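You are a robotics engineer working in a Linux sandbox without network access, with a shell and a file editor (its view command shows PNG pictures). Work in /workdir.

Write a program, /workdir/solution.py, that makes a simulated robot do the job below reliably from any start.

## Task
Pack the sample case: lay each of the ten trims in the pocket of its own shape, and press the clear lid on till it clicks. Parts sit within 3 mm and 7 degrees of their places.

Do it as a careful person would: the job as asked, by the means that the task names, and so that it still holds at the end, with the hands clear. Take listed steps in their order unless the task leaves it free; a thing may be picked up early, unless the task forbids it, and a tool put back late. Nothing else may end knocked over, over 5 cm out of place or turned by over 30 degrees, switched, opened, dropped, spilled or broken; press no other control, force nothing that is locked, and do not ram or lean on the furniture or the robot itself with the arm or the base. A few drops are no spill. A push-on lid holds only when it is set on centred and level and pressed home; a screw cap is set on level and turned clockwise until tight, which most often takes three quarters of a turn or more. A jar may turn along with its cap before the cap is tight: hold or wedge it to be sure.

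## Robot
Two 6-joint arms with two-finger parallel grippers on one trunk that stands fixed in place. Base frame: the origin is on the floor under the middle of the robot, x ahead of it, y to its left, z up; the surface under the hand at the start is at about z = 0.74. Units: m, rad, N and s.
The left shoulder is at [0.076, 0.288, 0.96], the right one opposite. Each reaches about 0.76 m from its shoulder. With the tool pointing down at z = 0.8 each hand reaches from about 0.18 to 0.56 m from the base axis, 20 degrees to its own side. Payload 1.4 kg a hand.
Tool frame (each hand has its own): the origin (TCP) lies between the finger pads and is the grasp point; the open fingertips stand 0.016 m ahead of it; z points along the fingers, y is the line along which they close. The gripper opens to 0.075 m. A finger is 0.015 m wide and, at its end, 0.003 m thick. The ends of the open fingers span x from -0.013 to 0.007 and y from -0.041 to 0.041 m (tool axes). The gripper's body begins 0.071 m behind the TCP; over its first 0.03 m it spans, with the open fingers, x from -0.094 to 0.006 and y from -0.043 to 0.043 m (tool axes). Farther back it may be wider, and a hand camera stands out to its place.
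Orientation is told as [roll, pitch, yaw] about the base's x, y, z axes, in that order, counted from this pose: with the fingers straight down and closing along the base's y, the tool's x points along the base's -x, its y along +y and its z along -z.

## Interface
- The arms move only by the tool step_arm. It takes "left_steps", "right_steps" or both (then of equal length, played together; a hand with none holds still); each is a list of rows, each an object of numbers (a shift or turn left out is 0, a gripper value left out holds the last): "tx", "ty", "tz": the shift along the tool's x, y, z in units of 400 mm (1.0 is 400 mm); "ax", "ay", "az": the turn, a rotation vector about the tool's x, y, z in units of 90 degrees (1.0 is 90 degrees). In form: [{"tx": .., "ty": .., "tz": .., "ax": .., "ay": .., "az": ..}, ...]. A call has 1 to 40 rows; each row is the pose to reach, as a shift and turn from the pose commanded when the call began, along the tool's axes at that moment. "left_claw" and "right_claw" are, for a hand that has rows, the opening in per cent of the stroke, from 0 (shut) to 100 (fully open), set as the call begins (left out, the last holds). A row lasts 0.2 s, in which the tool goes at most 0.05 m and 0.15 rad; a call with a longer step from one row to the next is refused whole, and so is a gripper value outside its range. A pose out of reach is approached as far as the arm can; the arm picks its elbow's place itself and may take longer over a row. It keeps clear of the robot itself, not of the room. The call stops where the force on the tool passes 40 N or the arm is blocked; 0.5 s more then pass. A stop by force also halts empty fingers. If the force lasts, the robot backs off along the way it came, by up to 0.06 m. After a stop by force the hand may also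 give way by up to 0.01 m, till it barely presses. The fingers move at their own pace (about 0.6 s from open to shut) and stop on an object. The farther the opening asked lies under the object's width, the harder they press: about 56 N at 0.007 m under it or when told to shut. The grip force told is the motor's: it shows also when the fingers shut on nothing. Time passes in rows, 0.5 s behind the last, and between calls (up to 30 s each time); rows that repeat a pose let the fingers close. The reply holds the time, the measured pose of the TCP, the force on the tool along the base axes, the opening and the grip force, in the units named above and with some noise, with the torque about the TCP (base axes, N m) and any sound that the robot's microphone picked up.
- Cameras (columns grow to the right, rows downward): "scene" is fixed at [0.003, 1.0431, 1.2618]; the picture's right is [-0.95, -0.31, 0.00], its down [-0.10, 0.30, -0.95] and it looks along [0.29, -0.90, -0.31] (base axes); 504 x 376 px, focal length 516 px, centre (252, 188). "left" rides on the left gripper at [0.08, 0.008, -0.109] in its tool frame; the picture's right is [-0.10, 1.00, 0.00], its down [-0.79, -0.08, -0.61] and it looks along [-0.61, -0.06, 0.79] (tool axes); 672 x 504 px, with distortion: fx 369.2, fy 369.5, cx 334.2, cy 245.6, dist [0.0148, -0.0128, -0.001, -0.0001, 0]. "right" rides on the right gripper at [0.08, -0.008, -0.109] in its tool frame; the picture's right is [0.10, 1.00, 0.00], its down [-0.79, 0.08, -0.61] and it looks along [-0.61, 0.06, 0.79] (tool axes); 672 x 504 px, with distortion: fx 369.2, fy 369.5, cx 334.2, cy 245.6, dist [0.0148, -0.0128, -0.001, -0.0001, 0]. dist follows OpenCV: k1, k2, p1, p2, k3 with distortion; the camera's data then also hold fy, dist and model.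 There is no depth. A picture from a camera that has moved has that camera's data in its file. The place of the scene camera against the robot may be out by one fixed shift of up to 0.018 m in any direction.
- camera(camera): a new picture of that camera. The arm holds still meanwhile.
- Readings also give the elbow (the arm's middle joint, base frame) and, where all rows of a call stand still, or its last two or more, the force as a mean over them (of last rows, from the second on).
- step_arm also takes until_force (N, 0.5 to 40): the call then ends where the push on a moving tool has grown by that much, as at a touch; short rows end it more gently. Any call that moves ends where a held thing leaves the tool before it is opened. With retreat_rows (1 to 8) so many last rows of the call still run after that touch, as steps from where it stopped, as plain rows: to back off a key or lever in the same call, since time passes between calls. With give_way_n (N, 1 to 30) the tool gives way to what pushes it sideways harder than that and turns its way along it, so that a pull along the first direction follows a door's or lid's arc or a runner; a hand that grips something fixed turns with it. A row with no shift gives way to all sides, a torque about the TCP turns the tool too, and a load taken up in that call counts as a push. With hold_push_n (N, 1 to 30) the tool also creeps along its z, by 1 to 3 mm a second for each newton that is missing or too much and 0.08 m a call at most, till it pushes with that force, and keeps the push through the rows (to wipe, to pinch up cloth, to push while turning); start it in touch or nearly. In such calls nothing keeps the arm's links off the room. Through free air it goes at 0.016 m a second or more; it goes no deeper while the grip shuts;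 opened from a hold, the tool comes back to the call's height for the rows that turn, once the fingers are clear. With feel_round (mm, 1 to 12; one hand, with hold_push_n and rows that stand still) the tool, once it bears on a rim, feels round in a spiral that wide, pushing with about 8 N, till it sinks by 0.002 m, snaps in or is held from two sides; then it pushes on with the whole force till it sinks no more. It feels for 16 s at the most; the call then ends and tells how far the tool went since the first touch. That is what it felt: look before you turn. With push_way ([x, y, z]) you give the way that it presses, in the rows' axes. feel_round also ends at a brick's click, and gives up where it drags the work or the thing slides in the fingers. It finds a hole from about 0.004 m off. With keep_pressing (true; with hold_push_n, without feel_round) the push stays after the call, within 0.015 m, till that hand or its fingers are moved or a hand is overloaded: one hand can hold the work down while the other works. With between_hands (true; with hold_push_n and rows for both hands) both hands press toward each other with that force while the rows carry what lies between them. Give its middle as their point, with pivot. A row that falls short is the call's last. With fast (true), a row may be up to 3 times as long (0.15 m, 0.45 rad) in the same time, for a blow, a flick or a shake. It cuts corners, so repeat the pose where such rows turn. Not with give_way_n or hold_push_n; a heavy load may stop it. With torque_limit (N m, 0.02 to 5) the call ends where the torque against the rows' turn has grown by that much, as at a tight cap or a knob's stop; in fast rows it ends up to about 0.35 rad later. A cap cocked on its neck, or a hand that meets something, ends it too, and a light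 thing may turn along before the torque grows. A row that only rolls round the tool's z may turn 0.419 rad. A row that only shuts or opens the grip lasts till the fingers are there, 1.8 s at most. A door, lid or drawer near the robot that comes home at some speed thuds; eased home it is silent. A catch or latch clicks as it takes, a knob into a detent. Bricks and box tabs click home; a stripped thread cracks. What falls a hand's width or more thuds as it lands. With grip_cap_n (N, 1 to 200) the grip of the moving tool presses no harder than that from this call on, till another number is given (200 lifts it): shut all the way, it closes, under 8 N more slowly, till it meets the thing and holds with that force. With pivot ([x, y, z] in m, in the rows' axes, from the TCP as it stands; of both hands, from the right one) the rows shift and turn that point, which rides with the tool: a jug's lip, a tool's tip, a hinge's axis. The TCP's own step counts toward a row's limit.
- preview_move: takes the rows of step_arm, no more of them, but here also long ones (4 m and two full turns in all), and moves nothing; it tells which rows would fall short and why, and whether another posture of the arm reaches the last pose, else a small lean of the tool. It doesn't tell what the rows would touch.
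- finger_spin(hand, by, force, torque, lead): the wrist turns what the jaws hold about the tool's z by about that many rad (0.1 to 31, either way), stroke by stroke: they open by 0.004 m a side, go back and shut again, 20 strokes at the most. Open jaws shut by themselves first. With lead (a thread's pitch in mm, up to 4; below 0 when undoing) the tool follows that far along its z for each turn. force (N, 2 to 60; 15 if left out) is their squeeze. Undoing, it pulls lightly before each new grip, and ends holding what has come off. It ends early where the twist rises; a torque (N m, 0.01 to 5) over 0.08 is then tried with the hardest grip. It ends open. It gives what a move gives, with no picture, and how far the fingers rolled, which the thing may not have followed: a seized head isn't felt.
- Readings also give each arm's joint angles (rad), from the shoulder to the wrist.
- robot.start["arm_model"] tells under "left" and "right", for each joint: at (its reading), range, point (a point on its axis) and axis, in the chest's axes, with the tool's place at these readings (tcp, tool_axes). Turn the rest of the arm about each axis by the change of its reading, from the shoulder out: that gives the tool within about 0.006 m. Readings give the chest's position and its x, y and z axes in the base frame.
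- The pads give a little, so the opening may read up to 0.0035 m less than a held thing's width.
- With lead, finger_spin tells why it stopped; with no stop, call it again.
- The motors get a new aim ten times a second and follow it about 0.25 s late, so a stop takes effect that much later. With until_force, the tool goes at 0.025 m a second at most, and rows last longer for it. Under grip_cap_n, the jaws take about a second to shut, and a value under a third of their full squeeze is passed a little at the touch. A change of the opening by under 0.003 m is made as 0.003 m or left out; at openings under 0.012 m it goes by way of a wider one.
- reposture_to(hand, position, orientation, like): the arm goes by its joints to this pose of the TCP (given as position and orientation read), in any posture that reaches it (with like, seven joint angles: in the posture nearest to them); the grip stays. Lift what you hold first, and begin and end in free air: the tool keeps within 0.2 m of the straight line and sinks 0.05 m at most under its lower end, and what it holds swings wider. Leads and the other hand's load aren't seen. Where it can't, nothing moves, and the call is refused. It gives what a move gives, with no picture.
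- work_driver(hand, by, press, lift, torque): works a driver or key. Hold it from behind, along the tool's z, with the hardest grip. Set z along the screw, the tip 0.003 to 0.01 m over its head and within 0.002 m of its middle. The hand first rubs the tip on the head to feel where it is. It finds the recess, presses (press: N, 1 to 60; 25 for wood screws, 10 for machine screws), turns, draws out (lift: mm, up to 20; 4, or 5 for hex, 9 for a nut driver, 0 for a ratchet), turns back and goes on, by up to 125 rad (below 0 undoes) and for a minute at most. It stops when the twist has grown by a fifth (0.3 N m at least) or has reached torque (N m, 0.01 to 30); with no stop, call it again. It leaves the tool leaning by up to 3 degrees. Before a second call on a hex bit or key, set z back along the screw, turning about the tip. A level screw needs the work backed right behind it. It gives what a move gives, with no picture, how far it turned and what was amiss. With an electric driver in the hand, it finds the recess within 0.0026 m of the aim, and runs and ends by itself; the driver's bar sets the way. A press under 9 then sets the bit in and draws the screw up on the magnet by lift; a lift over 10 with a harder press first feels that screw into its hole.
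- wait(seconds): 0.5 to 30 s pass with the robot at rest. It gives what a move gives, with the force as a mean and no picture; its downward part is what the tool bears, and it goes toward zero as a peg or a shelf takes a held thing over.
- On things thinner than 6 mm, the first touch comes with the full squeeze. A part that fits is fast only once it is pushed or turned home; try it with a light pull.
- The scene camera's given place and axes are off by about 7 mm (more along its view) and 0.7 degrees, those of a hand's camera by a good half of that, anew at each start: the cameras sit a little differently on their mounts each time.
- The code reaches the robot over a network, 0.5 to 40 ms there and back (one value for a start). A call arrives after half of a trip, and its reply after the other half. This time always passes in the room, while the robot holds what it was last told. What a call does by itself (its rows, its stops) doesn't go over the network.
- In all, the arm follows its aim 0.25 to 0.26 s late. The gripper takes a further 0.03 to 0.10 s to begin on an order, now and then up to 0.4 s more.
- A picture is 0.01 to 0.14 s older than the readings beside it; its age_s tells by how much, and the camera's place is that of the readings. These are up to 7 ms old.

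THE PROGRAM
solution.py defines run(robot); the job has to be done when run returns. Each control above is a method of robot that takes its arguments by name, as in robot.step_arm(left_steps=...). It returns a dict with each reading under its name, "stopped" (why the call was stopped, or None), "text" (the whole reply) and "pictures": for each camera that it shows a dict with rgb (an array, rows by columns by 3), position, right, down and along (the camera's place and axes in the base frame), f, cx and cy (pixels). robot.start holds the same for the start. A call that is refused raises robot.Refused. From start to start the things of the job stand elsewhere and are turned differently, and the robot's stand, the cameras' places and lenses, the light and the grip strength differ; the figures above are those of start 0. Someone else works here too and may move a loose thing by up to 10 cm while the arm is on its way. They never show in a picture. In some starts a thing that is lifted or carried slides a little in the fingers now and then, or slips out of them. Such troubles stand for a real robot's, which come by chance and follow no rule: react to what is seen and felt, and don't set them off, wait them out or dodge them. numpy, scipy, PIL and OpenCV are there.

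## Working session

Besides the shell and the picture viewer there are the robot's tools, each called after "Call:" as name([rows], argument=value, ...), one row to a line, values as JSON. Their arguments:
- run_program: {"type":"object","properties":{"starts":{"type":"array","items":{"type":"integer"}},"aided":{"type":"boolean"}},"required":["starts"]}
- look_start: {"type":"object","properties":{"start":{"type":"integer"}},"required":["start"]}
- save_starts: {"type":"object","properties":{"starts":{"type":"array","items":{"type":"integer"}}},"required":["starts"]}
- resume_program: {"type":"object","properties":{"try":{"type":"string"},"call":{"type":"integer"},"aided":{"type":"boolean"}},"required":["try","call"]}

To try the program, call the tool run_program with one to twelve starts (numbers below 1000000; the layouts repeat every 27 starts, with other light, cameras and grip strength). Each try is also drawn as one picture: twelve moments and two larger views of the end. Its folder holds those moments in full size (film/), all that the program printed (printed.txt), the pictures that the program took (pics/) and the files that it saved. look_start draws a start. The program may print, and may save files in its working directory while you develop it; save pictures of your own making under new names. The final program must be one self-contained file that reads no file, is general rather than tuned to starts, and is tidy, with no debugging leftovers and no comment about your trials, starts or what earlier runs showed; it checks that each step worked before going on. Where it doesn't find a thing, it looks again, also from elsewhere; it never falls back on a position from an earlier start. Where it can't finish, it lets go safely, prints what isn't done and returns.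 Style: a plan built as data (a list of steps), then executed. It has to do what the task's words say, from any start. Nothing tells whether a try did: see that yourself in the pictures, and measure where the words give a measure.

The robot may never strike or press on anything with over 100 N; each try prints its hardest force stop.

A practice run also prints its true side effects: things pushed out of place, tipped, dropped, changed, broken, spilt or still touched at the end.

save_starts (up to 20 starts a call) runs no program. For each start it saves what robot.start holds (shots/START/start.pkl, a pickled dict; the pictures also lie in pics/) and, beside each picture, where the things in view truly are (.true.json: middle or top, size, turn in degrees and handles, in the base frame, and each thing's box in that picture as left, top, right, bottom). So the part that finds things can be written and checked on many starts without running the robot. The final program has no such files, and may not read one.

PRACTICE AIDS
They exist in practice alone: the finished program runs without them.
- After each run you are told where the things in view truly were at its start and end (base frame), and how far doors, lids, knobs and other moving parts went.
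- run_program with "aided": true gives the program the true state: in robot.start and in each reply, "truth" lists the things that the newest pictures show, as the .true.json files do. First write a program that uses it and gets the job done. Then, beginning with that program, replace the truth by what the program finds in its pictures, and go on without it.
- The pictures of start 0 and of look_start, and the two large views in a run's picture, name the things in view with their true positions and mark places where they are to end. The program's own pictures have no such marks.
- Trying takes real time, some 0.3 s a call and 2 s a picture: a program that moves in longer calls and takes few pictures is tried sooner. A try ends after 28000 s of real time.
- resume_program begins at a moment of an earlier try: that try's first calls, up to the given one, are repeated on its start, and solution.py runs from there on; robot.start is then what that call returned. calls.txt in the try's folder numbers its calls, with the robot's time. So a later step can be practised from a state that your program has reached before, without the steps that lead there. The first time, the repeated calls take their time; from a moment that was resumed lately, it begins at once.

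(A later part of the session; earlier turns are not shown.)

View /workdir/out/m.png

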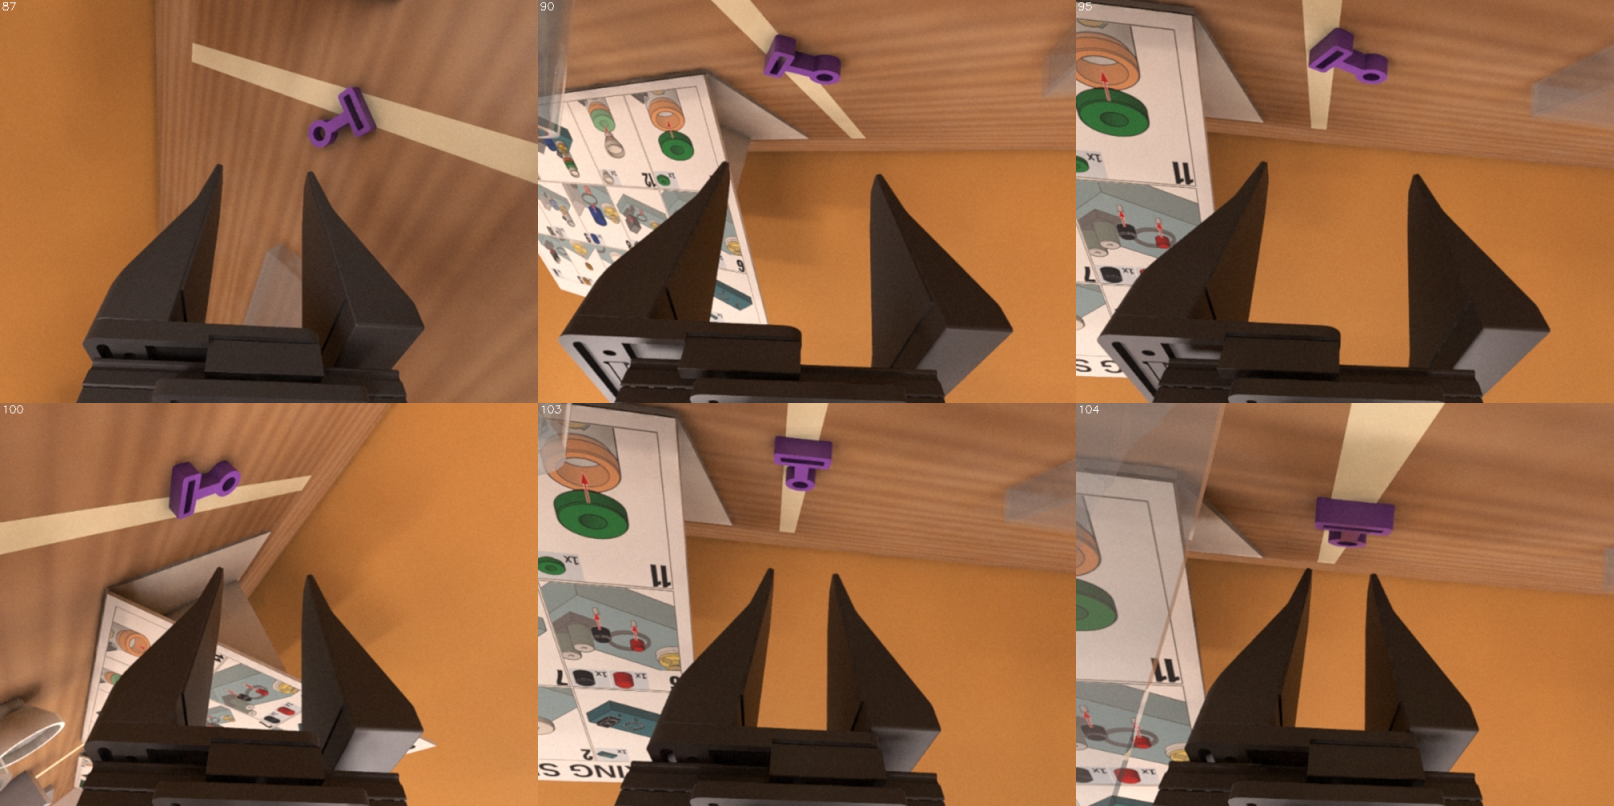

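```bash
cd /workdir; wc -l src/*.py; ls dev
```

```text
   178 src/arm.py
   122 src/bench.py
    69 src/calib.py
    49 src/exp_base.py
   158 src/find.py
   170 src/geom.py
   621 src/job.py
   231 src/models.py
   106 src/motion.py
   236 src/plan.py
    84 src/shapes.py
   179 src/view.py
  2203 total
ba.py
bev.py
bev2.py
bh.py
body.py
body2.py
body3.py
boot.py
build.sh
common.py
desync.py
dims.py
dims2.py
drum.py
end.py
errs.py
far.py
far2.py
far3.py
farlid.py
fing.py
fitsh.py
gam.py
grips.py
kincal.py
lags.py
land.py
land2.py
lay.py
lay2.py
layouts.py
lidreach.py
mem.py
mkbench.py
mkresume.py
mont.py
moved.py
moves.py
near.py
ov.py
pics.py
plan_with_shove.py
plot.py
rec.py
rel.py
rel2.py
saw.py
sb.py
shape.py
stiff.py
sub.py
surv.py
surv2.py
t.py
t10.py
t11.py
t12.py
t13.py
t14.py
t15.py
t16.py
t2.py
t3.py
t4.py
t5.py
t6.py
t7.py
t8.py
t9.py
tints.py
track.py
tri.py
watch.py
why.py
wood.py
x_drag.py
x_land.py
x_lid.py
x_state.py
x_wall.py
```

```bash
cd /workdir; cat src/plan.py src/bench.py
```

```text
# ------------------------------------------------------------------- planning

RELAY_COST, DRAG_COST = 2.5, 5.5
LEANS = np.radians([0, 10, 20, 28, 35, 41, 46, 51, 56, 60, 63, 65, -12, -18, -24, -30, -36])
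PAD = np.array([(x, 0, z) for z in np.arange(15.5, -25, -0.5)
                for x in np.arange(6, np.interp(-z, -FINGER[:, 0], FINGER[:, 1]), -0.5)]) / 1000


@dataclass(eq=False)
class Hold:
    """One way of holding a part."""
    arm: Arm
    grip: Grip
    lean: float
    tool: np.ndarray        # in the part's frame
    cost: float

    @property
    def settled(self):
        """The tool in the part's frame once the fingers have shut."""
        return shift(*self.grip.middle) @ pose(rz(-self.grip.skew)) @ shift(*-self.grip.middle) @ self.tool


@dataclass
class Move:
    """Take a part with a hold and set it down at a place; a seat is a place in the case's frame."""
    hold: Hold
    cost: float
    place: np.ndarray = None
    seat: np.ndarray = None


def holds_of(part, arms):
    holds = []
    for lean in LEANS:
        R = tool_pose(0, 0, 0, 0, lean)
        pad = apply(R, PAD)
        low = pad[:, 2].min()
        for grip in part.grips:
            touch = np.array([pad[pad[:, 2] < low + part.height - grip.middle[2], 0].mean(), 0, low])
            for quarter in (-0.5, 0.5):
                tool = flat(*grip.middle, grip.turn + quarter * math.pi) @ shift(*-touch) @ R
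                holds += [Hold(arm, grip, lean, tool, 2 * lean ** 2 + grip.cost) for arm in arms]
    return holds


def bearing(arm, point):
    return math.atan2(point[1] - BASE_Y * SIDE[arm.side], point[0] - BASE_X)


def reach_to(place):
    return math.hypot(place[0, 3] - BASE_X, abs(place[1, 3]) - BASE_Y)


def plinth_gap(P):
    return np.linalg.norm(np.maximum(P[:, ::2] - PLINTH, 0), axis=1).min()


def clear_of_robot(side, P):
    """Whether the hand's points keep off the robot's plinth and out of the other arm's parking place."""
    return plinth_gap(P) > 0.013 and (P[:, 1] * SIDE[side]).min() > -0.3


def pose_cost(arm, tool, opening, terrain):
    """What it costs to land the hand at a pose; infinite where it is out of reach or would hit something."""
    links = arm.links(tool)
    if links is None:
        return math.inf
    hand = hand_surface(opening)
    P = apply(tool, hand)
    P[:, 2] -= 0.045 * np.maximum(-hand[:, 2], 0)
    known, unknown, near, _ = terrain.depths(P)
    if known > 0.0005 or unknown > 0.012 or not clear_of_robot(arm.side, P):
        return math.inf
    room = np.minimum(links - JOINT_LOW, JOINT_HIGH - links)
    return (300 * max(unknown, 0) + 30 * np.clip(near, 0, 0.02) + 4 * max(0.9 - links[2] - FORE_ANGLE, 0) ** 2
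            + 8 * np.sum(np.maximum(0.25 - room, 0) ** 2) + 0.3 * links[4] ** 2 + 200 * max(0.027 - plinth_gap(P), 0))


def can_reach(arm, tool, opening, margin=JOINT_MARGIN):
    """The joint readings for a pose, if the hand keeps clear of the robot both as it is and as it is read."""
    q = arm.solve(tool, margin)
    if q is not None and all(clear_of_robot(arm.side, apply(T, hand_surface(opening))) for T in (tool, forward(arm.side, q))):
        return q
    return None


def can_land(arm, tool, opening):
    return all(can_reach(arm, shift(z=rise) @ tool, opening) is not None for rise in (0, 0.03, 0.055))


class Planner:
    """Finds the next move for one part."""

    def __init__(self, bench, arms, part, failed=()):
        self.bench, self.arms, self.part, self.failed = bench, arms, part, failed
        self.terrain = Terrain(bench, [part])
        self.holds = [self.marked(hold) for hold in holds_of(part, arms)]
        self.finals = self.final_moves()

    def marked(self, hold):
        """A hold that is like one that has failed costs more."""
        hold.cost += sum(other.arm is hold.arm and apart(other.tool, hold.tool, 1.0) < 0.2 for other in self.failed)
        return hold

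    def final_moves(self):
        moves = []
        for hold, seat in itertools.product(self.holds, self.part.seats):
            if abs(hold.lean) < 0.65 and hold.grip.firm:
                tool = shift(z=0.002) @ self.bench.case @ seat @ hold.tool
                cost = pose_cost(hold.arm, tool, hold.grip.release, self.terrain)
                if cost < math.inf and can_land(hold.arm, tool, hold.grip.opening):
                    moves.append(Move(hold, 2 * (cost + hold.cost), seat=seat))
        return sorted(moves, key=lambda move: move.cost)

    def takes(self, place):
        """The holds that can take the part from a place, with their costs, the cheapest first."""
        costs = [(hold.cost + pose_cost(hold.arm, place @ hold.tool, hold.grip.opening, self.terrain), hold)
                 for hold in self.holds]
        return [(cost, hold) for cost, hold in sorted(costs, key=lambda pair: pair[0])
                if cost < math.inf and can_land(hold.arm, place @ hold.tool, hold.grip.opening)]

    def direct(self, place, limit=math.inf):
        """The cheapest move from a place straight to the seat, if one costs less than the limit."""
        best, tried = None, set()
        for move in self.finals:
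            if move.cost >= limit:
                break
            hold = move.hold
            if hold not in tried:
                tried.add(hold)
                cost = move.cost + pose_cost(hold.arm, place @ hold.tool, hold.grip.opening, self.terrain)
                if cost < limit and can_land(hold.arm, place @ hold.tool, hold.grip.opening):
                    best, limit = Move(hold, cost, seat=move.seat), cost
        return best

    def bare_terrain(self):
        bench = copy.copy(self.bench)
        bench.loose = {part: place for part, place in bench.loose.items() if part is not self.part}
        return Terrain(bench)

    def free_places(self, count):
        """Places spread over the bare table where the part would lie clear of everything."""
        bench, body = self.bench, self.part.body
        terrain, layer = self.bare_terrain(), 2 if self.part is LID else 3
        draws = np.random.default_rng(0).uniform((0.2, -0.35, -math.pi), (0.72, 0.35, math.pi), (20 * count, 3))
        places = (flat(x, y, TABLE, yaw) for x, y, yaw in draws if bench.on_table((x, y)))
        return itertools.islice((place for place in places if terrain.depths(apply(place, body))[layer] < 0.002), count)

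    def onward(self, stop, limit):
        move = self.direct(stop, limit - RELAY_COST)
        return move.cost + RELAY_COST if move else math.inf

    def relay(self, place, takes, onward, limit=math.inf):
        """The cheapest move to a free place; onward(place, limit) tells the cost of what follows from there."""
        takes, best = takes[:16], None
        for stop in self.free_places(500) if takes else ():
            way = 2 * np.linalg.norm((stop - place)[:2, 3])
            for cost, hold in takes:
                if cost + way >= limit:
                    break
                tool = stop @ hold.settled
                cost += way + pose_cost(hold.arm, tool, hold.grip.opening, self.terrain)
                if cost < limit and can_land(hold.arm, tool, hold.grip.opening):
                    cost += onward(stop, limit - cost)
                    if cost < limit:
                        best, limit = Move(hold, cost, place=stop), cost
                    break
        return best

    def presses(self, place, arm, way):
        """Ways of setting the shut fingertips on the far half of a trim, so as to pull it in a direction."""
        part, own = self.part, way @ place[:3, :3]
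        spot = apply(place, part.centre + UP * part.height - own * 0.4 * np.max((part.centre - part.rim) @ own))
        for angles in itertools.product((0, -25, 25, -50, 50), (20, 32, 40, 46, 51, 56), (-60, 60, -85, 85, -105, 105)):
            turn, lean, roll = np.radians(angles)
            R = tool_pose(0, 0, 0, bearing(arm, spot) + turn, lean) @ pose(rz(roll))
            tip = apply(R, (0, 0, TIP_AHEAD))
            tip[2] = apply(R, TIPS)[:, 2].min()
            yield self.marked(Hold(arm, None, lean, inv(place) @ shift(*spot - tip) @ R, lean ** 2 + 3 * turn ** 2))

    def drag(self, place, limit):
        """The first stroke of the cheapest way to pull a trim to where it can be taken. A stroke is so short
        that the fingertips cannot slip off the near edge and flip the trim."""
        part, terrain, best = self.part, self.bare_terrain(), None
        for arm, turn in itertools.product(self.arms, np.radians([0, -25, 25, -50, 50, -75, 75])):
            way = -rz(bearing(arm, place[:3, 3]) + turn)[:, 0]
            stroke = 1.1 * np.max((part.rim - part.centre) @ (way @ place[:3, :3]))
            holds = [(hold.cost + pose_cost(arm, place @ hold.tool, 0.0, terrain), hold) for hold in self.presses(place, arm, way)]
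            holds = [(cost, hold) for cost, hold in sorted(holds, key=lambda pair: pair[0])
                     if cost < limit and can_land(arm, place @ hold.tool, 0.0)][:10]
            for step in range(1, 13):
                stop = shift(*way * 0.01 * step) @ place
                holds = [(cost, hold) for cost, hold in holds if step > 3 or arm.solve(stop @ hold.tool) is not None
                         and pose_cost(arm, stop @ hold.tool, 0.0, terrain) < math.inf]
                if not holds or terrain.depths(apply(stop, part.body))[2 if step > 1 else 0] > 0.002:
                    break
                cost, hold = holds[0]
                cost += 0.1 * step + 0.5 * turn ** 2
                if step % 2 == 0 and cost < limit:
                    cost += min([take for take, _ in self.takes(stop)] + [math.inf])
                    if cost < limit:
                        best, limit = Move(hold, cost, place=shift(*way * stroke) @ place), cost
        return best

    def next_move(self, place):
        """Straight to the seat if that goes well; else by way of a place from which it does."""
        move = self.direct(place)
        if not move or move.cost > RELAY_COST:
            move = self.relay(place, self.takes(place), self.onward, move.cost if move else math.inf) or move
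        effort = move.hold.cost + pose_cost(move.hold.arm, place @ move.hold.tool, move.hold.grip.opening,
                                            self.terrain) if move else math.inf
        if effort > DRAG_COST and place[2, 3] < TABLE + 0.005 and self.part is not LID:
            move = self.drag(place, effort - 0.5) or move
        return move

    def put_back(self, hold, place):
        """A move that lays the part, which is in the hand over a place, somewhere on the table."""
        return self.relay(place, [(0.0, hold)], lambda stop, limit: min(self.onward(stop, limit), 10.0))

    def make_room(self, place, others):
        """A move that takes the part out of the hands' way to some other places."""
        lanes = []
        for other in others:
            base = (BASE_X, math.copysign(BASE_Y, other[1, 3]))
            heading = math.atan2(base[1] - other[1, 3], base[0] - other[0, 3])
            lanes.append(apply(flat(*other[:3, 3], heading), grid((0.07, 0, 0), (0.11, 0.06), 0.01).reshape(-1, 3)))
        lanes, half = np.vstack(lanes), np.abs(self.part.rim).max(0)[:2]

        def onward(stop, limit):
            blocked = np.all(np.abs(apply(inv(stop), lanes)[:, :2]) < half, 1).mean()
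            move = self.direct(stop, limit - 100 * blocked)
            return move.cost + 100 * blocked if move else math.inf

        return self.relay(place, self.takes(place), onward, onward(place, math.inf) - 1)

# ------------------------------------------------------------------ the bench


def disc(radius):
    return cv2.getStructuringElement(cv2.MORPH_ELLIPSE, (2 * radius + 1,) * 2)


class Bench:
    """Where the case and the parts are, and how high everything else stands on the table."""
    CELL = 0.002
    POINTS = grid((0.45, 0, TABLE), (0.5, 0.7), CELL)
    LEVELS = (0.0, 0.006, 0.01, 0.015, 0.02, 0.027, 0.035, 0.045, 0.06, 0.08, 0.1, 0.13, 0.16, 0.2, 0.3)
    TAPE = np.array([0.05, 0.0, -0.2])
    # Wood varies most in brightness, less in how deep its colour is, and least in hue.
    GRAIN = np.array([(1, 0, 0), (0, 0.55, 0.83), (0, -0.83, 0.55)]) / (0.8, 0.2, 0.05)

    def __init__(self):
        self.case = None
        self.loose = {}         # part: its place
        self.packed = {}        # part: its place in the case's frame
        self.corners = []       # points known to be on the table
        self.relief = np.where(self.POINTS[..., 0] < 0.24, 0.06, 0.3).astype(np.float32)
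        self.upright = self.relief      # the same, if nothing widens toward its top

    @classmethod
    def cells(cls, P):
        return (P[..., :2] - cls.POINTS[0, 0, :2]) / cls.CELL

    def places(self):
        return {**self.loose, **{part: self.case @ seat for part, seat in self.packed.items()}}

    def blocks(self, without=()):
        """The corners of each known block in the base frame, but for the gripped blocks of some parts."""
        things = [(CASE.blocks, self.case)]
        things += [(part.blocks[:-1] if part in without else part.blocks, place) for part, place in self.places().items()]
        return [apply(place, block_corners(block)) for blocks, place in things for block in blocks]

    def covered(self, eye):
        """The cells that known things hide from a point of view."""
        mask = np.zeros(self.relief.shape, np.uint8)
        for corners in self.blocks():
            shadow = cv2.convexHull(np.round(self.cells(toward(eye, corners, TABLE))).astype(np.int32))
            cv2.fillConvexPoly(mask, shadow, 1)
        return cv2.dilate(mask, disc(3))

    def free_cells(self, view, wood):
        """The cells to which a picture shows a free way: bare table, tape, and known things."""
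        tint, shown = rectified(view, self.POINTS, view.tint)
        away, to_tape = cv2.blur(tint, (3, 3)) - view.white - wood, self.TAPE - wood
        mix = np.clip(away @ to_tape / (to_tape @ to_tape), 0, 1)[..., None]
        pale = (np.linalg.norm((away - mix * to_tape) * (0.2, 1, 1), axis=2) < 0.11) & (mix[..., 0] > 0.3)
        unlike, known = away @ self.GRAIN, self.covered(view.camera[:3, 3])
        bare = (np.linalg.norm(unlike, axis=2) < 1).astype(np.uint8)
        tape = pale & cv2.morphologyEx(bare | known, cv2.MORPH_CLOSE, disc(9))
        free = cv2.morphologyEx(bare | known | tape, cv2.MORPH_CLOSE, disc(1))
        # Through a clear thing the wood only looks a little greyer.
        veiled = (unlike[..., 1] < -0.45) & (cv2.dilate(known | tape, disc(1)) == 0)
        things = (1 - free) * shown
        for _ in range(12):
            things |= cv2.dilate(things, disc(1)) & veiled
        free = cv2.erode((1 - things) * shown, disc(1))
        regions = cv2.connectedComponents(free)[1]
        return free & np.isin(regions, regions[known > 0])

    def carve(self, views):
        """Lowers the relief to what no free ray passes through."""
        middle = np.all(np.abs(self.POINTS[..., :2] - self.case[:2, 3] - (0.12, 0)) < 0.22, 2)
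        wood = median_tint(views, self.POINTS[middle & (self.covered(10 * UP) == 0)][::9], white=True)
        solid = np.ones((len(self.LEVELS), *self.relief.shape), np.uint8)
        for view in views:
            eye, free = view.camera[:3, 3], self.free_cells(view, wood)
            for layer, level in zip(solid, self.LEVELS):
                scale = 1 - level / (eye[2] - TABLE)
                if scale > 0.1:
                    shrink = np.c_[np.eye(2) * scale, self.cells(eye) * (1 - scale)]
                    layer &= 1 - cv2.warpAffine(free, shrink, free.shape[::-1], flags=cv2.INTER_NEAREST)
        self.relief, self.upright = (np.minimum(self.relief, self.tops(solid, flare)) for flare in (0.4, 0.0))

    def tops(self, solid, flare):
        """How high the solid cells reach if they stand on the table, and low things widen by so much as they rise."""
        standing, tops = solid[0], np.zeros_like(self.relief)
        for layer, (low, high) in zip(solid, itertools.pairwise(self.LEVELS)):
            standing = standing & layer
            tops[standing > 0] = high
            standing = cv2.dilate(standing, disc(round(flare * (high - low) / self.CELL) * (high < 0.09)))
        return tops

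    def narrowed(self):
        """A copy that leaves the hands more room."""
        bench = copy.copy(self)
        bench.relief = self.upright
        return bench

    def on_case(self, P, margin=0.0):
        return bool(np.all(np.abs(apply(inv(self.case), P)[..., :2]) < CASE_BASE.max(0) / 1000 + margin, -1).any())

    def on_table(self, P):
        hull = cv2.convexHull(np.vstack(self.corners)[:, :2].astype(np.float32))
        return cv2.pointPolygonTest(hull, (float(P[0]), float(P[1])), True) > 0.01


class Terrain:
    """Heights for planning, with a narrow and a wide margin round everything."""

    def __init__(self, bench, without=()):
        known = np.zeros_like(bench.relief)
        for corners in sorted(bench.blocks(without), key=lambda corners: corners[:, 2].max()):
            outline = cv2.convexHull(np.round(bench.cells(corners) * 16).astype(np.int32))
            cv2.fillConvexPoly(known, outline, float(corners[:, 2].max() - TABLE), shift=4)
        every = np.maximum(known, bench.relief)
        self.layers = np.dstack([cv2.dilate(known, disc(1)), cv2.dilate(bench.relief, disc(1)),
                                 cv2.dilate(every, disc(4)), cv2.dilate(every, disc(10))])

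    def heights(self, P):
        """Over the table at these points: known things, unknown things, and all with 8 and 20 mm of margin."""
        u, v = np.clip(np.round(Bench.cells(P)).astype(int), 0, np.array(self.layers.shape[1::-1]) - 1).T
        return self.layers[v, u]

    def depths(self, P):
        """How deep the points reach into each of the four layers."""
        return (self.heights(P) + TABLE - P[:, 2:]).max(0)
```

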